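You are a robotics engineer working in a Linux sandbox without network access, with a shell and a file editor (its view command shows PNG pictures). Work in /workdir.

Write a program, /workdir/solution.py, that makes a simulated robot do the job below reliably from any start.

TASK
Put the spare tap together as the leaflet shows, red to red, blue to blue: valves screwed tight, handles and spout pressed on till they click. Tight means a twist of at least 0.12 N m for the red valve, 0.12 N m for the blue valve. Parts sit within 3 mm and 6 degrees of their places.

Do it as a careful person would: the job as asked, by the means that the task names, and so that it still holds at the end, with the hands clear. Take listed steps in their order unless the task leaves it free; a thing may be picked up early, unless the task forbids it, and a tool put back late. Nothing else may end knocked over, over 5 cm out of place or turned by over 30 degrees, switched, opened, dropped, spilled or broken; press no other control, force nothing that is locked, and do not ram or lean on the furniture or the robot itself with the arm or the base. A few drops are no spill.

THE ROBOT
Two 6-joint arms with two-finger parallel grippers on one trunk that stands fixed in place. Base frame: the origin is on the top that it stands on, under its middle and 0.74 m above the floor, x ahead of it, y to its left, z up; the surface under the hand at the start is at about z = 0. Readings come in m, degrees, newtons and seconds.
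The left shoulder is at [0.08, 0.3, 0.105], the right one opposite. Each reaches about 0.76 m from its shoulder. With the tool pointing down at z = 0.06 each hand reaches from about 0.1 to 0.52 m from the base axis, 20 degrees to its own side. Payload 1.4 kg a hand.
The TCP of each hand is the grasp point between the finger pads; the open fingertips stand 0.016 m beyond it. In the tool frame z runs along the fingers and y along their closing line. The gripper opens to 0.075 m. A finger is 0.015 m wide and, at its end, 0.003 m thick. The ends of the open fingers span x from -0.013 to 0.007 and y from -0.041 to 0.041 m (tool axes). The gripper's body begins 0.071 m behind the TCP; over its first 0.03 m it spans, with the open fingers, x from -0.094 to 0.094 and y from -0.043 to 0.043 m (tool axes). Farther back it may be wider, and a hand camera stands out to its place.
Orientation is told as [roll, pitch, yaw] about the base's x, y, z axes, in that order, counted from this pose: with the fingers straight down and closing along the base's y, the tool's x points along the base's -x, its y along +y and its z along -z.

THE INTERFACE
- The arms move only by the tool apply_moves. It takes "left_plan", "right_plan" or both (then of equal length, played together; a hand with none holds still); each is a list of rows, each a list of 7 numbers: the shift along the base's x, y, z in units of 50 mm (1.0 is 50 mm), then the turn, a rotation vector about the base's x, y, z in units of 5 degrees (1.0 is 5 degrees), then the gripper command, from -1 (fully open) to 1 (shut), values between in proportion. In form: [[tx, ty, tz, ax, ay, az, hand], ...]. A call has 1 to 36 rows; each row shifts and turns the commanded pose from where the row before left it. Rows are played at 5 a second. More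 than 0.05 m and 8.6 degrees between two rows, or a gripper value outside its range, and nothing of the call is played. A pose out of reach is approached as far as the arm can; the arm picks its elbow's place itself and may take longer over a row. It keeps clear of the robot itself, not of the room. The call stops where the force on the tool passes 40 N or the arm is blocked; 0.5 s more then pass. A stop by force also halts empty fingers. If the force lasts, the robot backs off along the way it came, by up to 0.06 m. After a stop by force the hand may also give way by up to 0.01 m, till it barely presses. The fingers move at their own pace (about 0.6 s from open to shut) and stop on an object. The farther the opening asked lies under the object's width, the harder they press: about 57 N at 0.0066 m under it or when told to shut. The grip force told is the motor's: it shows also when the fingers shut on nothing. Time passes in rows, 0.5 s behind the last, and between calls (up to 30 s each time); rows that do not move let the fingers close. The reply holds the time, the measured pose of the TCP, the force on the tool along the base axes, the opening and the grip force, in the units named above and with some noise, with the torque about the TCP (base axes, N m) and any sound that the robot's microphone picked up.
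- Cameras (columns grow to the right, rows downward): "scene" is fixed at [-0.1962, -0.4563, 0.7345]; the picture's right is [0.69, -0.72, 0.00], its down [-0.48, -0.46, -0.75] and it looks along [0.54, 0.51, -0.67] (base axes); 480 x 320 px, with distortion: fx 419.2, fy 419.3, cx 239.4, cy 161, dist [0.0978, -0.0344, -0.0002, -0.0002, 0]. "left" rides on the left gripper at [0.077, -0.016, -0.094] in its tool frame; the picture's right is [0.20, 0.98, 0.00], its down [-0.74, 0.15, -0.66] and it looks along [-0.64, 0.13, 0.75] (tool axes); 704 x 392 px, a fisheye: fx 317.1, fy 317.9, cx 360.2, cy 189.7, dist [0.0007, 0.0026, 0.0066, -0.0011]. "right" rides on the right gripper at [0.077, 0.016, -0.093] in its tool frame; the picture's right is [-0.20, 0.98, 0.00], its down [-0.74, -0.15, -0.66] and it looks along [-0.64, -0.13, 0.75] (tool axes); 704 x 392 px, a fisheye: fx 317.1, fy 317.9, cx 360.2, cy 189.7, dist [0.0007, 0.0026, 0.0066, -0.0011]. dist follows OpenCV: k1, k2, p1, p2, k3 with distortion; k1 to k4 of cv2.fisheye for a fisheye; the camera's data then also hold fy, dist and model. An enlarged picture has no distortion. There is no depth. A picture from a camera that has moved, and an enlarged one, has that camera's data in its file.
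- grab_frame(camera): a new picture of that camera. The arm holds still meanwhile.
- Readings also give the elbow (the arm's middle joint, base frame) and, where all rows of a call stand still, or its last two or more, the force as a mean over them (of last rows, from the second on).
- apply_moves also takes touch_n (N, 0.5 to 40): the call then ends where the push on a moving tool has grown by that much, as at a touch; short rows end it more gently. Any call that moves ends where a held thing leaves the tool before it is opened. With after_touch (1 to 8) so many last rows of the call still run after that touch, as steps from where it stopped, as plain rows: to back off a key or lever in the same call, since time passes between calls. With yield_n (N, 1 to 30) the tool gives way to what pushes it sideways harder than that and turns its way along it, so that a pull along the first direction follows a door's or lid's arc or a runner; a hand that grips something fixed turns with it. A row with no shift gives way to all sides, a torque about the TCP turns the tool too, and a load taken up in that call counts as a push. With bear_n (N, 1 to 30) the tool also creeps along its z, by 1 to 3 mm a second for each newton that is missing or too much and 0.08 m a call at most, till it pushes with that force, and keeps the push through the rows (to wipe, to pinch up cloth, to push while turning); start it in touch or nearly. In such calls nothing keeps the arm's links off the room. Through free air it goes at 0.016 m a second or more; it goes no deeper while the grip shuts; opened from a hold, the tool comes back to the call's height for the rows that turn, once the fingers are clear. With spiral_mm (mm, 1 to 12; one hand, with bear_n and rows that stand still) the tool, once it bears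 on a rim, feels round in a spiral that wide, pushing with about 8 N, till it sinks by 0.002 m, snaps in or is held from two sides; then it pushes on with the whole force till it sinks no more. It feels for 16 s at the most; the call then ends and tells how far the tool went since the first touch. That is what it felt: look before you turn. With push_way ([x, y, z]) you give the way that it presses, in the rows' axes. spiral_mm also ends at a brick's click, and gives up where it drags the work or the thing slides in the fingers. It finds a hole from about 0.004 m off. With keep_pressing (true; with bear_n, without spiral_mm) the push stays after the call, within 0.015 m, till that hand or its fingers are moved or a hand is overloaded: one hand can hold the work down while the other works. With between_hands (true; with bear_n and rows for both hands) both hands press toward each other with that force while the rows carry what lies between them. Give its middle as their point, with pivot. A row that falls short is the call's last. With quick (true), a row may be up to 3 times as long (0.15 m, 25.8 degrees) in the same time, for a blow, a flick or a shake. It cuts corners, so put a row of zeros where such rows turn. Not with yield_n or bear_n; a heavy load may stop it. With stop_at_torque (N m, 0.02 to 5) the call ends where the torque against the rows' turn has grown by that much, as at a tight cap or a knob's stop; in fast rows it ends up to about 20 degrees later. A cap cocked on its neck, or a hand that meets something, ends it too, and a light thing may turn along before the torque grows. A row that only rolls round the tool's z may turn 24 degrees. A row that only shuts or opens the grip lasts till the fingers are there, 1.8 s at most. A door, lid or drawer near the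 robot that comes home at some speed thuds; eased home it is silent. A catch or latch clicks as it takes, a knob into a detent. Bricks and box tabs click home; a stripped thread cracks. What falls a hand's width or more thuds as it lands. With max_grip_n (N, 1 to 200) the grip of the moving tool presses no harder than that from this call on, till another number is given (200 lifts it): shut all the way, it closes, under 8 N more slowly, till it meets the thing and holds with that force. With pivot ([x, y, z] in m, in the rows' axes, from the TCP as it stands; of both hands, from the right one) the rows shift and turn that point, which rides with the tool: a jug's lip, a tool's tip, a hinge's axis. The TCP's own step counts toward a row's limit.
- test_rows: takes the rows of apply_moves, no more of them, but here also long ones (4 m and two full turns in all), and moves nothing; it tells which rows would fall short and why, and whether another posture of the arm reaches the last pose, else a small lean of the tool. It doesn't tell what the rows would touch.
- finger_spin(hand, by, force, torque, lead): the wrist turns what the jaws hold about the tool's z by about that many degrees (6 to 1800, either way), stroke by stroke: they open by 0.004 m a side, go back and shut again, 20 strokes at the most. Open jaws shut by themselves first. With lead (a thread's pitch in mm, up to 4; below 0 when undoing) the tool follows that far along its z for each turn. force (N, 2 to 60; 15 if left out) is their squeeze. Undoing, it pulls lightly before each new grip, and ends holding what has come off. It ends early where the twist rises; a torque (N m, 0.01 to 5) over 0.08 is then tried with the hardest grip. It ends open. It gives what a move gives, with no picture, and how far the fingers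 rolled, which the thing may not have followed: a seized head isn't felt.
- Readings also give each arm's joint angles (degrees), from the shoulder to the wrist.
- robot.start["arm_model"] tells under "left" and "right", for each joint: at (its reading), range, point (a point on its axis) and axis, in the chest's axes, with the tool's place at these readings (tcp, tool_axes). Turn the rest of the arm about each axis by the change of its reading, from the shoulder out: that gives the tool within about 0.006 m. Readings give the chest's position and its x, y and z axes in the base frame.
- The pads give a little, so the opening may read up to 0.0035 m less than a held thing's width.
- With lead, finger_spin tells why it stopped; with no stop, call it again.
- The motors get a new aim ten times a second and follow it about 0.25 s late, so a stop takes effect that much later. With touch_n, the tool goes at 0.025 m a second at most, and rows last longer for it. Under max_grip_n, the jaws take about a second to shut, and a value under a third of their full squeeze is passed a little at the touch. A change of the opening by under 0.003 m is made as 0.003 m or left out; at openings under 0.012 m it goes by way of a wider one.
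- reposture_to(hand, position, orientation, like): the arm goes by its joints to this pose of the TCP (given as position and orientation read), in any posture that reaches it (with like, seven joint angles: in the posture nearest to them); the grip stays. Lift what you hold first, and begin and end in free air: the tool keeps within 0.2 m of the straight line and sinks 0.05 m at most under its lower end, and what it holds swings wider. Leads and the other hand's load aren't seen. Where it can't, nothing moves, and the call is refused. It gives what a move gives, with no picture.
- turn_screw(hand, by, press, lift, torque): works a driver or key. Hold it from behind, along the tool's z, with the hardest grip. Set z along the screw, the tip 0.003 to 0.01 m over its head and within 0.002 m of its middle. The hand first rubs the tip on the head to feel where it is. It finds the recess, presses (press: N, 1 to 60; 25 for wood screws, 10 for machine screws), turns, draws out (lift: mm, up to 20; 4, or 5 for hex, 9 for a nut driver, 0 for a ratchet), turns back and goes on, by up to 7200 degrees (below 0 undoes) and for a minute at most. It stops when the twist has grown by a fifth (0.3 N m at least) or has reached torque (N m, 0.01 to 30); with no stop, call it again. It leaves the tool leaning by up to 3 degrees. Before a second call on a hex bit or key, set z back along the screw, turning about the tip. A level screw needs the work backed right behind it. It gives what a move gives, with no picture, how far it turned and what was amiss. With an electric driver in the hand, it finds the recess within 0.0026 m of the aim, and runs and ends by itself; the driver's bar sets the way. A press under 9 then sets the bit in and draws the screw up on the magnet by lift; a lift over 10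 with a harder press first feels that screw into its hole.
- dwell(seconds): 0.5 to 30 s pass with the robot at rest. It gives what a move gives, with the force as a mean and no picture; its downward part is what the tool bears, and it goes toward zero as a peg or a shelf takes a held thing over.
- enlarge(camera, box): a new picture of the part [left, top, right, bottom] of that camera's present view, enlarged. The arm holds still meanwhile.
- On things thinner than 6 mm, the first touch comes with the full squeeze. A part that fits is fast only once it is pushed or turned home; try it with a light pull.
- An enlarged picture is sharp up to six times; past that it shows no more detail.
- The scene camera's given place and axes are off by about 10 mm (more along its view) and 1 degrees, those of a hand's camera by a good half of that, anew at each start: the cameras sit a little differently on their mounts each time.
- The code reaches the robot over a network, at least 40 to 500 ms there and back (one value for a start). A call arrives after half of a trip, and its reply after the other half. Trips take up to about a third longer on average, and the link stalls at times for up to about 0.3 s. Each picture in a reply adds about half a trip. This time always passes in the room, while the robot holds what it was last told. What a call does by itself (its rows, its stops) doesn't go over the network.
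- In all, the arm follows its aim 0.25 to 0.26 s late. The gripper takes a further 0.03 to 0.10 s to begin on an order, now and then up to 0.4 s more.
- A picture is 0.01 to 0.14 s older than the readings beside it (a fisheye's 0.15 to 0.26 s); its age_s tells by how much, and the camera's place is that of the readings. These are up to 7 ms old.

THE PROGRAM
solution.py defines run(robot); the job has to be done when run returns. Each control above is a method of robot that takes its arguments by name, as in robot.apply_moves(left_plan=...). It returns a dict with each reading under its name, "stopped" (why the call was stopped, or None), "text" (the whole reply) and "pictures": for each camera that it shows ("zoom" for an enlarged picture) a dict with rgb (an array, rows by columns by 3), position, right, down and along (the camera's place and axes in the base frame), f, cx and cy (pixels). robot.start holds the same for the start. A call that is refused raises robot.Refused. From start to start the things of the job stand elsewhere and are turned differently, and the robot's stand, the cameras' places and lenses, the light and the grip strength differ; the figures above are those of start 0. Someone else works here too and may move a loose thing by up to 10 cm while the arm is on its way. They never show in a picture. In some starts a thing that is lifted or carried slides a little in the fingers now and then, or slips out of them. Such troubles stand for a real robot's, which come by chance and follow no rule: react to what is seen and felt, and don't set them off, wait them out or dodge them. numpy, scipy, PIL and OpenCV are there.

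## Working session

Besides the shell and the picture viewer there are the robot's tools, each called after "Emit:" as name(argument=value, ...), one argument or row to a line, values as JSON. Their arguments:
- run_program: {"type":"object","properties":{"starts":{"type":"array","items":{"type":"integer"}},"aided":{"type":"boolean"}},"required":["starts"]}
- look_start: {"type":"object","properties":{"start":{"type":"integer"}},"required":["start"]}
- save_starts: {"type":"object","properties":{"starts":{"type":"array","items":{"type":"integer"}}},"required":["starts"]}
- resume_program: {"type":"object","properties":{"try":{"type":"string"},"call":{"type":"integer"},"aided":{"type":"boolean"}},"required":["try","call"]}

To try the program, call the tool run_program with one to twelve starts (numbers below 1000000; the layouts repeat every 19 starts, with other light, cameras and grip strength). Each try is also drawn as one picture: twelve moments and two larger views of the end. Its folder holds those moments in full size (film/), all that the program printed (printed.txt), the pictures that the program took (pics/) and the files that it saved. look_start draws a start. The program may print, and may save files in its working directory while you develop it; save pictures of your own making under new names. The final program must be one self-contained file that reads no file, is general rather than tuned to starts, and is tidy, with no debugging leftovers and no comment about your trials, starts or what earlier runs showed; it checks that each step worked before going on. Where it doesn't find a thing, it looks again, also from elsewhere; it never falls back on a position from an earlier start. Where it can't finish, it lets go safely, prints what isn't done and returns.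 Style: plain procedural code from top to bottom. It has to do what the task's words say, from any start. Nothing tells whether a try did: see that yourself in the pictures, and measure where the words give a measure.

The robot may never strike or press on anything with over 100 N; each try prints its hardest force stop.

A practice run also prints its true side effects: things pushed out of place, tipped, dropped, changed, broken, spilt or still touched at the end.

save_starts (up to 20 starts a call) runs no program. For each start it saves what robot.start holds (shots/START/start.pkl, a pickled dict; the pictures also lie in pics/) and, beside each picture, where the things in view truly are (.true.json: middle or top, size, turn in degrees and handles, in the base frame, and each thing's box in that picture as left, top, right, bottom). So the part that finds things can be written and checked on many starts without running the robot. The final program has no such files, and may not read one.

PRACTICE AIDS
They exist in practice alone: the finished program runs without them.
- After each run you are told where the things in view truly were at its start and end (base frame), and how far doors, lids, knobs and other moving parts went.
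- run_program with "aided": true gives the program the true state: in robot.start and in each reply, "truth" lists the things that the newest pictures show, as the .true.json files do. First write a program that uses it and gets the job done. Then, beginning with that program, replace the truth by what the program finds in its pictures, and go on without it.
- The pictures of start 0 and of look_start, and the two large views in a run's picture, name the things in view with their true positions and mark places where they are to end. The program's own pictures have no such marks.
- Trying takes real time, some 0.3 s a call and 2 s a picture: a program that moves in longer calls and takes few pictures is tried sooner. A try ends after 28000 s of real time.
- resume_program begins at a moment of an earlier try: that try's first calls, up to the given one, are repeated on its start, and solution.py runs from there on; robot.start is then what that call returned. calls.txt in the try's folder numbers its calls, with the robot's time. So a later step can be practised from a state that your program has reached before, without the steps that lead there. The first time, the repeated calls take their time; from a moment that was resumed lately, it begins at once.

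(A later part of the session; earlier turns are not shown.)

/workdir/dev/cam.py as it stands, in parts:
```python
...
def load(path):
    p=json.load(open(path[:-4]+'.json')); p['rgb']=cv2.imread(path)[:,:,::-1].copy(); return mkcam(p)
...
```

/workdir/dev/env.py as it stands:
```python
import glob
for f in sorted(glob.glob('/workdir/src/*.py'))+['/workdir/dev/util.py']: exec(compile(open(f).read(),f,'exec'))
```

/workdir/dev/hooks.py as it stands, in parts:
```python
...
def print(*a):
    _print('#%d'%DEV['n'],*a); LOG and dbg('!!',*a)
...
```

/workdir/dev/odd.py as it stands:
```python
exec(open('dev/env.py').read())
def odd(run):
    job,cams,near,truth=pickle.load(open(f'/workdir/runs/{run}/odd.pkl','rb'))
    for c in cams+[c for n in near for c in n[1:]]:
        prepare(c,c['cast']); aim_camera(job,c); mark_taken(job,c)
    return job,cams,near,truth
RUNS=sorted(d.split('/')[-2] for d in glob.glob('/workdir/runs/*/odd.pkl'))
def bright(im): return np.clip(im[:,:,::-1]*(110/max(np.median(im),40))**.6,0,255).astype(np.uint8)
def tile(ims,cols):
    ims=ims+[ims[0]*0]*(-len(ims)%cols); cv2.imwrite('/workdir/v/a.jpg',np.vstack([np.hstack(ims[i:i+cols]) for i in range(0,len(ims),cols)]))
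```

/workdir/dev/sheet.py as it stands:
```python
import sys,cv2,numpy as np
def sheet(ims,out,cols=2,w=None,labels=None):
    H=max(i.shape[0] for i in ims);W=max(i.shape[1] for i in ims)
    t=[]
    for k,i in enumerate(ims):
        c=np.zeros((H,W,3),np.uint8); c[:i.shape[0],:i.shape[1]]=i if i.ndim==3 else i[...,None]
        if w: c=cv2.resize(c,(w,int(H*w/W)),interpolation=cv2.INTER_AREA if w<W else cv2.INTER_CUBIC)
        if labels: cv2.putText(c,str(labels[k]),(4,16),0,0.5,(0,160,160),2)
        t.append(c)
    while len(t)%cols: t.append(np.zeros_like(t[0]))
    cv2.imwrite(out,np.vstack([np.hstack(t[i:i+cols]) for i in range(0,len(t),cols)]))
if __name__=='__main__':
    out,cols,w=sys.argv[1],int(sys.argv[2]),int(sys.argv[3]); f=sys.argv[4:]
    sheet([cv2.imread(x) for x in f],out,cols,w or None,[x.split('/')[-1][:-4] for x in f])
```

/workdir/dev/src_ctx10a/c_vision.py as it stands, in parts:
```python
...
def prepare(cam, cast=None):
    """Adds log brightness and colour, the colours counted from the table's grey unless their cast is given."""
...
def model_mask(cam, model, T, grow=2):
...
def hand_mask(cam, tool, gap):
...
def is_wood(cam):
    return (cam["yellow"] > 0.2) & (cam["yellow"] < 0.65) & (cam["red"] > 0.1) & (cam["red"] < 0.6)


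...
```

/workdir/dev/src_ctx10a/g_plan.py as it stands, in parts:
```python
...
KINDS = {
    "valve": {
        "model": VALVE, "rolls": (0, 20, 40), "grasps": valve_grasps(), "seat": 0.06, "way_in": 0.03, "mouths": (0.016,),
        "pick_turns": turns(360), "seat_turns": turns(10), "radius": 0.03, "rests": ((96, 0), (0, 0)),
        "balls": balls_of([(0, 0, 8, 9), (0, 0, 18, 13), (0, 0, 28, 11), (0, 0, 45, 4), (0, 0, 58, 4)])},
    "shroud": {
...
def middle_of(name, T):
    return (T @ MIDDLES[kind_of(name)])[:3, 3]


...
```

View /workdir/v/a.jpg

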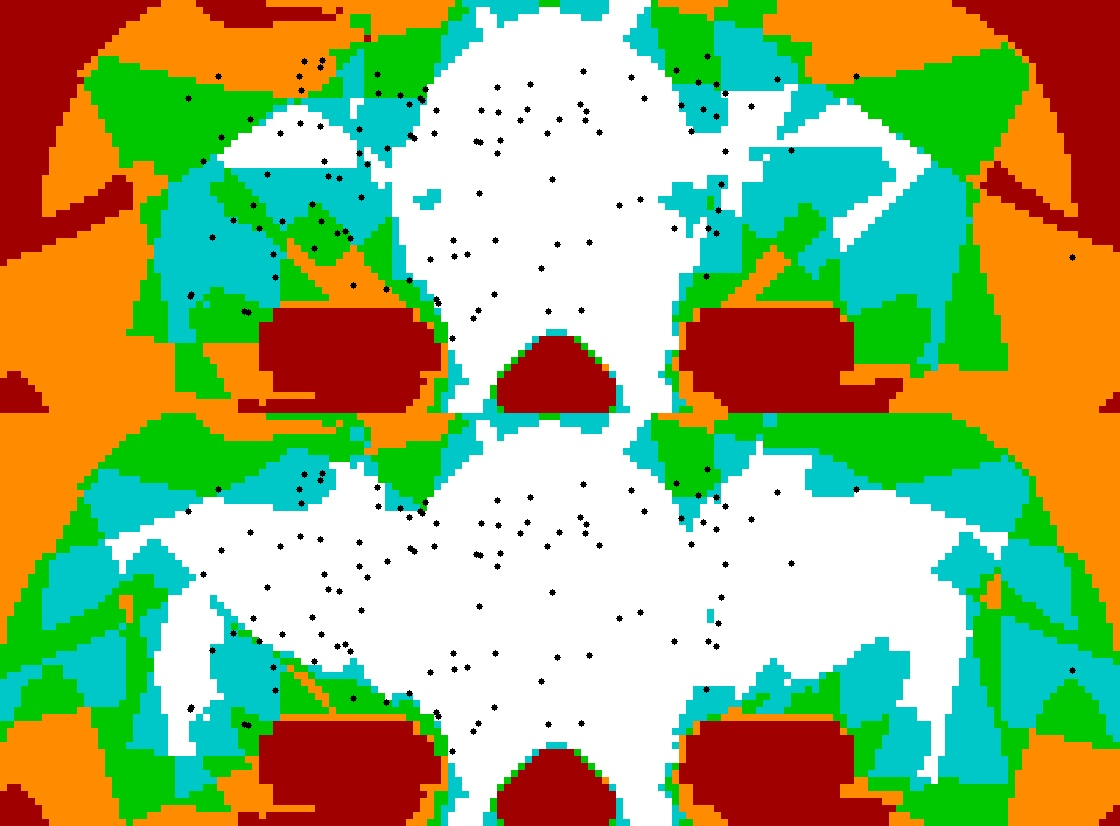

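```bash
cd /workdir; cat > dev/t55.py <<'E'
exec(open('dev/odd.py').read())
import os
out=[]
for run in sorted(os.listdir('runs')):
    if not os.path.exists(f'runs/{run}/dev.pkl') or run<'027': continue
    job,fits=pickle.load(open(f'runs/{run}/dev.pkl','rb'))
    for f in fits:
        if f['name'] in('shroud','handle','spout') and f['q']>.3 and not f['cam']['fisheye'] and middle_of(f['name'],f['T'])[2]<.05:
            c=f['cam']; prepare(c,c['cast']); c['hidden']=c['blind']|hand_mask(c,c['tool'],c['gap'])
            m=model_mask(c,KINDS[f['name']]['model'],f['T'],0)&~c['hidden']
            out.append((round(float(is_wood(c)[m].mean()),2),run,f['k'],f['name'],round(float(f['q']),2),(middle_of(f['name'],f['T'])*1e3).round(),round(f['T'][2,2],2)))
out.sort(key=lambda o:-o[0]); print(len(out))
for o in out[:32]: print(*o)
E
python3 dev/t55.py
```

```text
301
0.98 039_start41 285 spout 0.39 [ 234. -111.   43.] -0.16
0.97 039_start39 118 shroud 0.55 [233. 519.  36.] -0.01
0.97 039_start39 124 shroud 0.57 [234. 518.  35.] -0.02
0.97 039_start39 130 shroud 0.58 [234. 519.  35.] -0.02
0.97 039_start39 136 shroud 0.6 [234. 518.  34.] -0.03
0.97 039_start39 142 shroud 0.58 [234. 519.  35.] -0.02
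0.97 039_start39 148 shroud 0.6 [234. 518.  34.] -0.02
0.97 039_start39 154 shroud 0.57 [234. 519.  35.] -0.02
0.96 039_start39 112 shroud 0.57 [233. 514.  37.] -0.01
0.86 029_start35 122 handle 0.39 [305. 249.  17.] -0.98
0.63 039_start41 296 spout 0.35 [252. -73.  49.] -0.02
0.59 039_start41 291 spout 0.45 [251. -66.  49.] 0.05
0.31 039_start3 171 spout 0.64 [ 308. -357.   22.] -0.23
0.24 029_start32 143 handle 0.59 [370. -71.  43.] 1.0
0.17 029_start36 64 shroud 0.53 [345.  78.  42.] 1.0
0.13 038_start22 15 spout 0.55 [ 308. -363.   32.] -0.04
0.13 039_start3 177 spout 0.54 [ 306. -362.   20.] -0.2
0.13 039_start3 180 spout 0.54 [ 301. -362.   37.] -0.01
0.13 039_start3 183 spout 0.52 [ 307. -361.   37.] -0.01
0.12 038_start22 7 spout 0.55 [ 309. -359.   21.] -0.2
0.12 038_start22 9 spout 0.57 [ 309. -361.   19.] -0.19
0.12 038_start22 12 spout 0.53 [ 304. -365.   31.] -0.02
0.12 039_start3 175 spout 0.53 [ 308. -356.   22.] -0.2
0.11 038_start22 5 spout 0.56 [ 309. -358.   21.] -0.2
0.1 038_start22 18 spout 0.55 [ 314. -361.   32.] -0.03
0.1 039_start3 173 spout 0.54 [ 307. -356.   22.] -0.2
0.1 039_start3 186 spout 0.5 [ 314. -359.   37.] -0.01
0.09 039_start3 189 spout 0.46 [ 320. -357.   37.] -0.01
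0.08 029_start32 141 handle 0.54 [369. -72.  12.] 1.0
0.08 039_start3 192 spout 0.48 [ 325. -356.   37.] -0.01
0.07 032_start8 530 shroud 0.49 [401. -48.  14.] 1.0
0.07 038_start22 21 spout 0.54 [ 320. -362.   29.] -0.03
```

```bash
cd /workdir; sed -i "s/ and not f\['cam'\]\['fisheye'\] and middle_of(f\['name'\],f\['T'\])\[2\]<.05:/ and (f['cam']['fisheye'] or middle_of(f['name'],f['T'])[2]>=.05):/; s/out\[:32\]/out[:45]/" dev/t55.py; python3 dev/t55.py
```

```text
1164
0.95 039_start39 134 shroud 0.63 [234. 518.  32.] -0.02
0.95 039_start39 135 shroud 0.62 [234. 518.  31.] -0.02
0.94 039_start39 116 shroud 0.6 [234. 519.  37.] -0.01
0.94 039_start39 117 shroud 0.6 [234. 519.  36.] -0.01
0.94 039_start39 122 shroud 0.61 [234. 518.  33.] -0.02
0.94 039_start39 123 shroud 0.61 [234. 518.  32.] -0.02
0.94 039_start39 128 shroud 0.6 [234. 518.  32.] -0.02
0.94 039_start39 129 shroud 0.61 [234. 518.  30.] -0.02
0.94 039_start39 140 shroud 0.6 [234. 518.  31.] -0.02
0.94 039_start39 141 shroud 0.61 [234. 518.  29.] -0.02
0.94 039_start39 146 shroud 0.6 [234. 518.  33.] -0.02
0.94 039_start39 147 shroud 0.61 [234. 518.  33.] -0.02
0.94 039_start39 152 shroud 0.61 [234. 518.  33.] -0.02
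0.94 039_start39 153 shroud 0.6 [234. 518.  33.] -0.02
0.92 039_start39 126 shroud 0.35 [230. 518.  31.] 0.04
0.92 039_start39 156 shroud 0.36 [229. 517.  33.] 0.05
0.91 039_start39 120 shroud 0.35 [229. 517.  36.] 0.05
0.91 039_start39 132 shroud 0.36 [229. 518.  34.] 0.05
0.91 039_start39 138 shroud 0.36 [230. 518.  31.] 0.04
0.91 039_start39 144 shroud 0.37 [230. 518.  33.] 0.04
0.91 039_start39 150 shroud 0.36 [230. 518.  33.] 0.04
0.9 039_start39 114 shroud 0.39 [229. 517.  37.] 0.05
0.68 039_start41 287 spout 0.37 [247. -74.  65.] 0.09
0.68 039_start41 288 spout 0.37 [247. -74.  65.] 0.09
0.68 039_start41 289 spout 0.37 [246. -75.  68.] 0.07
0.6 039_start41 274 spout 0.33 [250. -75.  54.] -0.04
0.6 039_start41 275 spout 0.33 [250. -75.  54.] -0.04
0.59 039_start41 276 spout 0.4 [253. -74.  55.] -0.04
0.59 039_start41 283 spout 0.36 [242. -80.  54.] 0.01
0.59 039_start41 293 spout 0.44 [250. -76.  53.] 0.03
0.59 039_start41 294 spout 0.44 [250. -76.  53.] 0.03
0.59 039_start41 295 spout 0.44 [251. -76.  52.] 0.03
0.57 039_start41 278 spout 0.41 [240. -68.  58.] 0.07
0.53 039_start41 272 spout 0.53 [250. -85.  52.] -0.03
0.43 039_start41 281 spout 0.36 [235. -73.  55.] 0.05
0.43 039_start41 282 spout 0.36 [235. -73.  55.] 0.05
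0.4 029_start32 190 spout 0.42 [ 255. -419.   76.] 0.99
0.38 029_start32 191 spout 0.3 [ 255. -421.   76.] 0.98
0.26 029_start32 184 spout 0.31 [ 235. -400.   80.] 1.0
0.25 029_start32 181 spout 0.33 [ 237. -400.   88.] 0.99
0.24 029_start32 142 handle 0.57 [372. -71.  41.] 1.0
0.24 029_start32 183 spout 0.39 [ 229. -405.   82.] 0.99
0.23 029_start32 182 spout 0.44 [ 229. -404.   84.] 0.99
0.23 029_start32 186 spout 0.37 [ 229. -405.   81.] 0.99
0.23 029_start32 189 spout 0.36 [ 228. -405.   81.] 0.99
```

```bash
cd /workdir; r=runs/039_start41; python3 dev/sheet.py v/a.jpg 3 480 $r/d272_* $r/d276_* $r/d285_* $r/d287_* $r/d293_* $r/d296_*; cat $r/printed.txt | tail -12; grep -n "d27[0-9] \|d28[0-9] \|d29[0-9] \|likeliest\|!!" $r/log.txt | tail -42 | cut -c1-170
```

```text
#39 red valve: no camera gets near enough
#43 red valve: no camera gets near enough
#43 red valve: no camera gets near enough
#66 red valve: no camera gets near enough
#66 red valve: no camera gets near enough
#582 spout: the spout can't be lined up with its place
#611 spout: the right arm was stopped on its way: stopped in row 7 (right hand): the held thing left the tool; the commanded pose is now the measured one
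#668 spout: no hand can get at the spout
#682 spout: no hand can get at the spout
#695 spout: no hand can get at the spout
#811 DONE 7
422:!! spout: the right arm was stopped on its way: stopped in row 7 (right hand): the held thing left the tool; the commanded pose is now the measured one
426:likeliest spout [0.57 0.57 0.57 0.57 0.37 0.37 0.36 0.36 0.16 0.16] [370.59 216.83   6.52] [0.02 1.   0.03]
460:   d270 fit spout q=0.29 n=167 moved [-9.   7.5  6.7 -0.8 -0.2  1.2]
461:   d271 fit tap q=0.68 n=268 moved [ 1.  -0.9  2.7  0.   0.5  0.3]
462:   d272 fit spout q=0.53 n=126 moved [-0. -0.  0. -0.  0. -0.]
463:likeliest spout [0.53 0.52 0.52 0.51 0.51 0.5  0.43 0.42 0.23 0.23] [250.36 -85.08  51.89] [ 1.   -0.05 -0.03]
464:!! spout: no hand can get at the spout
465:   d273 fit tap q=0.71 n=361 moved [ 0.3 -1.5  2.3 -0.1  0.   0.2]
467:   d274 fit spout q=0.33 n=159 moved [-0.  10.   2.  -0.8  1.   2.7]
468:   d275 fit spout q=0.33 n=159 moved [-0.  10.   2.  -0.8  1.   2.7]
469:   d276 fit spout q=0.40 n=134 moved [ 2.9 10.8  2.3 -0.2 -2.4  4.3]
470:   d277 fit tap q=0.68 n=378 moved [-1.9 -0.9  1.   0.   0.1 -0.2]
471:   d278 fit spout q=0.41 n=204 moved [-0.  0.  0.  0. -0.  0.]
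472:likeliest spout [0.41 0.38 0.38 0.38 0.37 0.37 0.36 0.36 0.34 0.34] [240.1  -68.43  57.94] [1.   0.06 0.07]
475:   d279 fit spout q=0.26 n=197 moved [-0.  0.  0. -0. -0. -0.]
476:likeliest spout [0.26 0.26 0.25 0.25 0.23 0.23 0.22 0.22] [356.19 411.79  45.04] [ 0.7  -0.71  0.02]
479:!! spout: no hand can get at the spout
480:   d280 fit tap q=0.70 n=413 moved [ 0.9 -1.  -2.5 -0.4 -0.  -0.3]
482:   d281 fit spout q=0.36 n=163 moved [-5.3 -4.8 -4.2 -1.3  0.4  6.3]
483:   d282 fit spout q=0.36 n=163 moved [-5.3 -4.8 -4.2 -1.3  0.4  6.3]
484:   d283 fit spout q=0.36 n=170 moved [  1.9 -11.4  -5.5  -3.6   0.8  -6.3]
485:   d284 fit tap q=0.69 n=383 moved [ 0.5  1.8  0.7  0.7  0.4 -0. ]
486:   d285 fit spout q=0.39 n=211 moved [ 0. -0.  0. -0.  0. -0.]
487:likeliest spout [0.39 0.39 0.39 0.39 0.37 0.36 0.36 0.36 0.34 0.34] [ 233.68 -110.6    42.96] [ 0.9  -0.41 -0.16]
489:   d286 fit tap q=0.69 n=327 moved [0.3 0.8 0.7 0.5 0.2 0.1]
491:   d287 fit spout q=0.37 n=151 moved [ 7.1 -5.7  5.9  1.  -1.3  0.2]
492:   d288 fit spout q=0.37 n=151 moved [ 7.1 -5.7  5.9  1.  -1.3  0.2]
493:   d289 fit spout q=0.37 n=171 moved [ 5.8 -6.4  9.2 -0.  -1.6  0.1]
494:   d290 fit tap q=0.72 n=504 moved [ 0.6  1.   1.   0.8 -0.1  0.1]
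495:   d291 fit spout q=0.45 n=141 moved [ 0. -0. -0.  0.  0.  0.]
496:likeliest spout [0.45 0.42 0.42 0.38 0.38 0.37 0.34 0.28 0.28 0.28] [250.6  -65.88  48.76] [ 1.   -0.06  0.05]
497:!! spout: no hand can get at the spout
498:   d292 fit tap q=0.72 n=327 moved [ 1.3  0.1  0.6  0.3  0.1 -0.1]
500:   d293 fit spout q=0.44 n=149 moved [ -0.4 -10.4  -4.8  -1.1  -0.   -5.7]
501:   d294 fit spout q=0.44 n=149 moved [ -0.4 -10.4  -4.8  -1.1  -0.   -5.7]
502:   d295 fit spout q=0.44 n=149 moved [  0.1 -10.1  -5.7  -1.3   0.2  -5.7]
503:   d296 fit spout q=0.35 n=276 moved [ 1.2  3.  -2.5 -2.6 -0.3 -1.6]
504:   d297 fit tap q=0.66 n=376 moved [-0.2  1.8  0.4  0.5  0.7  0.2]
505:   d298 fit spout q=0.67 n=443 moved [ 0. -0.  0. -0.  0.  0.]
506:likeliest spout [0.67 0.66 0.65 0.65 0.39 0.39 0.35 0.35 0.33 0.33] [236.21 -50.75  67.35] [-0.55  0.42 -0.72]
508:   d299 fit spout q=0.48 n=467 moved [ 0.7 -0.3  2.7 -0.3  1.4 -0.4]
597:!! DONE 7
```

View /workdir/v/a.jpg

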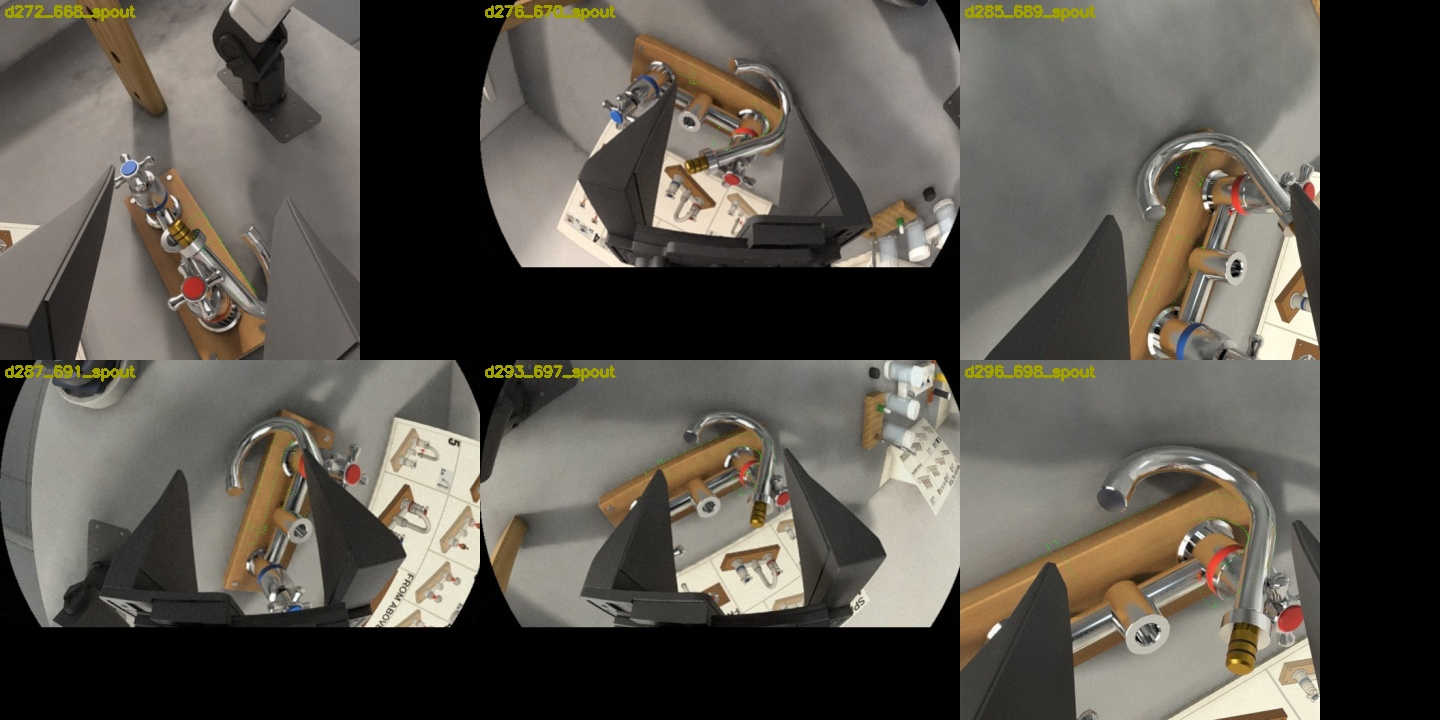

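```bash
cd /workdir; for r in 039_start41 039_start3 032_start12 032_start16 032_start7 032_start8 031_start22; do echo "== $r"; awk '/^spout \{/{p=1} /^(red|blue) [a-z]* \{/{p=0} p' runs/$r/log.txt | grep -E "^spout|   at |bear_n|!!|mark lined" | cut -c1-210 | sed 's/np.float64//g' | head -24; done | cut -c1-190 | head -90
```

```text
== 039_start41
spout {'opening': 0.04, 'width': 0.018, 'cost': 0.13333333333333333, 'seats': False, 'score': 0.5, 'hand': 'right', 'to_seat': False} [0. 1. 0.] [ 0.36 -0.56  0.01]
   at [-0.14  6.75  0.26 -0.12  0.14 -0.16]
   #514 right {'bear_n': 2} F [0.5, -0.1, -0.4] gap 0.0194 | 
spout {'opening': 0.04, 'width': 0.018, 'cost': 1.0, 'seats': True, 'score': 0.7844273412093856, 'hand': 'right', 'to_seat': True} [ 0.77  0.   -0.64] [ 0.29 -0.11  0.08]
== mark lined_spout call 550 t 1139.6
   #551 right {'bear_n': 4} F [-0.2, -0.7, 3.0] gap 0.0176 | 
   at [ 0.29 -6.03 18.85 -1.54  0.3   0.79]
   #552 right {'bear_n': 8, 'spiral_mm': 4} F [-1.6, 0.2, 6.4] gap 0.0173 | the right tool went since the first touch: [0.0, -0.0005, -0.0017]
   at [  0.78 -11.87  16.84  -6.55   0.11   2.05]
   at [  0.78 -11.87  16.84  -6.55   0.11   2.05]
!! spout: the spout can't be lined up with its place
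   at [-0.74  5.97 -0.16 -0.17  0.3  -0.17]
   #591 right {'bear_n': 2} F [1.0, 1.5, 2.1] gap 0.0173 | 
spout {'opening': 0.04, 'width': 0.018, 'cost': 1.0, 'seats': True, 'score': 0.8114521625697633, 'hand': 'right', 'to_seat': True} [ 0.71  0.   -0.71] [ 0.29 -0.11  0.08]
!! spout: the right arm was stopped on its way: stopped in row 7 (right hand): the held thing left the tool; the commanded pose is now the measured one
spout {'opening': 0.04, 'width': 0.018, 'cost': 1.0, 'seats': True, 'score': 1.0, 'hand': 'right', 'to_seat': True} [ 0.71  0.   -0.71] [ 0.29 -0.11  0.08]
== mark lined_spout call 657 t 1357.7
   #658 right {'bear_n': 4} F [-1.1, 0.7, 0.5] gap 0.0173 | 
   at [ 0.33 -0.69 26.3   0.16 -0.23 -1.21]
   #659 right {'bear_n': 8, 'spiral_mm': 4} F [-1.3, 0.0, -0.7] gap 0.0166 | the right tool went since the first touch: [0.0089, -0.0076, -0.0305] stopped in row 10 (right hand): it sank and
   at [-8.47  7.02 -3.88  0.93 -0.3  -1.29]
!! spout: no hand can get at the spout
!! spout: no hand can get at the spout
!! spout: no hand can get at the spout
== 039_start3
spout {'opening': 0.04, 'width': 0.018, 'cost': 0.13333333333333333, 'seats': False, 'score': 0.5, 'hand': 'right', 'to_seat': False} [0. 1. 0.] [ 0.48 -0.55  0.01]
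   at [0.27 7.24 1.27 0.24 0.31 0.  ]
   #538 right {'bear_n': 2} F [0.7, 0.7, -1.2] gap 0.0194 | 
spout {'opening': 0.04, 'width': 0.018, 'cost': 1.0, 'seats': True, 'score': 0.650934149601134, 'hand': 'right', 'to_seat': True} [ 0.82  0.   -0.57] [ 0.29 -0.11  0.08]
== mark lined_spout call 570 t 1327.0
   #571 right {'bear_n': 4} F [-4.6, 0.2, 5.7] gap 0.0169 | 
   at [-0.52 -4.88  2.27 -1.6   0.01 -0.07]
   at [-0.52 -4.88  2.27 -1.6   0.01 -0.07]
spout {'opening': 0.046, 'width': 0.018, 'cost': 0.3, 'seats': True, 'score': 1.3150260325625285, 'hand': 'right', 'to_seat': True} [ 0.5   0.   -0.87] [ 0.29 -0.11  0.08]
== mark lined_spout call 607 t 1434.0
   #608 right {'bear_n': 4} F [0.5, -1.0, 5.6] gap 0.0172 | 
   at [-0.87 -2.43  2.56 -1.16  0.05  0.08]
   at [-0.87 -2.43  2.56 -1.16  0.05  0.08]
!! DONE 7
== 032_start12
spout {'opening': 0.04, 'width': 0.018, 'cost': 1.0, 'seats': True, 'score': 1.0, 'hand': 'left', 'to_seat': True} [ 0.77  0.   -0.64] [0.29 0.18 0.08]
!! spout: the left arm was stopped on its way: stopped in row 7 (left hand): the held thing left the tool; the commanded pose is now the measured one
spout {'opening': 0.04, 'width': 0.018, 'cost': 1.15, 'seats': True, 'score': 0.8500000000000001, 'hand': 'left', 'to_seat': True} [ 0.82  0.   -0.57] [0.29 0.18 0.08]
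== mark lined_spout call 117 t 214.2
   #118 left {'bear_n': 4} F [-0.6, 1.9, 1.7] gap 0.0166 | 
   at [ 0.11  2.61 20.85  1.43  0.43  0.2 ]
   #119 left {'bear_n': 8, 'spiral_mm': 4} F [-0.5, 2.1, 0.9] gap 0.0166 | the left tool went since the first touch: [-0.0006, 0.0008, -0.0174] stopped in row 10 (left hand): it sank and bea
   at [-0.61  5.67  4.17  4.98  1.24 -0.24]
spout {'opening': 0.046, 'width': 0.018, 'cost': 0.1611111111111111, 'seats': True, 'score': 1.838888888888889, 'hand': 'left', 'to_seat': True} [ 0.42  0.   -0.91] [0.29 0.18 0.08]
== mark lined_spout call 150 t 268.7
   #151 left {'bear_n': 4} F [0.1, 2.0, 7.3] gap 0.0173 | 
   at [ 1.27  3.37  2.97  1.11 -0.28 -0.05]
   at [ 1.27  3.37  2.97  1.11 -0.28 -0.05]
!! spout fitted
!! tossed red valve 20 True
== 032_start16
spout {'opening': 0.04, 'width': 0.018, 'cost': 1.0, 'seats': True, 'score': 1.0, 'hand': 'left', 'to_seat': True} [ 0.87  0.   -0.5 ] [0.29 0.13 0.08]
== mark lined_spout call 92 t 189.1
   #93 left {'bear_n': 4} F [0.8, 0.0, -1.1] gap 0.0175 | 
   at [ 0.55  2.72  9.28  1.21 -0.08 -0.09]
   at [ 0.55  2.72  9.28  1.21 -0.08 -0.09]
spout {'opening': 0.046, 'width': 0.018, 'cost': 0.7444444444444446, 'seats': True, 'score': 0.9480717968646465, 'hand': 'left', 'to_seat': True} [ 0.64  0.   -0.77] [0.29 0.14 0.08]
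!! spout: the spout sits awry in the fingers
   at [-1.4  -1.16 34.93 -0.33 -0.2  -0.24]
   #123 left {'bear_n': 2} F [-1.9, -0.9, 3.4] gap 0.0167 | 
   at [-2.2   0.09 23.32  0.51  0.29 -0.06]
   #124 left {'bear_n': 4, 'spiral_mm': 6} F [0.5, 1.0, 0.0] gap 0.0167 | the left tool went since the first touch: [-0.0019, -0.004, -0.0156] stopped in row 10 (left hand): it sank and bear
spout {'opening': 0.046, 'width': 0.018, 'cost': 0.7444444444444446, 'seats': True, 'score': 0.9465956095591638, 'hand': 'left', 'to_seat': True} [ 0.64  0.   -0.77] [0.29 0.14 0.08]
!! spout: the spout can't be put there as it is held
   at [-1.29 -0.79 31.56  0.   -0.28 -0.16]
   #156 left {'bear_n': 2} F [1.1, -0.7, 0.2] gap 0.0167 | 
   at [ 1.42 -0.02  0.18  0.57 -0.52  0.02]
spout {'opening': 0.046, 'width': 0.018, 'cost': 0.1611111111111111, 'seats': True, 'score': 1.6628868666426353, 'hand': 'left', 'to_seat': True} [ 0.42  0.   -0.91] [0.29 0.14 0.08]
!! spout: the left arm didn't get where it should
spout {'opening': 0.046, 'width': 0.018, 'cost': 0.3111111111111111, 'seats': True, 'score': 1.6888888888888889, 'hand': 'left', 'to_seat': True} [ 0.42  0.   -0.91] [0.29 0.14 0.08]
!! spout: the spout isn't where it was
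spout {'opening': 0.046, 'width': 0.018, 'cost': 0.4018883278088149, 'seats': True, 'score': 1.4734460002207483, 'hand': 'left', 'to_seat': True} [ 0.5   0.   -0.87] [0.29 0.14 0.08]
== mark lined_spout call 229 t 582.5
   #230 left {'bear_n': 4} F [0.2, 0.8, 3.8] gap 0.0167 | 
   at [ 0.7   5.12 -4.4   1.7   0.13 -0.5 ]
== 032_start7
spout {'opening': 0.04, 'width': 0.018, 'cost': 1.15, 'seats': True, 'score': 0.8500000000000001, 'hand': 'right', 'to_seat': True} [ 0.87  0.   -0.5 ] [ 0.28 -0.01  0.08]
== mark lined_spout call 98 t 156.7
   #99 right {'bear_n': 4} F [1.3, -1.4, 2.4] gap 0.0172 | 
   at [-2.03  3.4  16.16  2.11  0.58  0.92]
   at [-2.03  3.4  16.16  2.11  0.58  0.92]
!! spout: no hand can get at the spout
!! spout: no hand can get at the spout
spout {'opening': 0.04, 'width': 0.018, 'cost': 1.0, 'seats': True, 'score': 1.0, 'hand': 'left', 'to_seat': True} [ 0.87  0.   -0.5 ] [ 0.28 -0.01  0.08]awk: fatal: cannot open file `runs/031_start22/log.txt' for reading: No such file or directory
```

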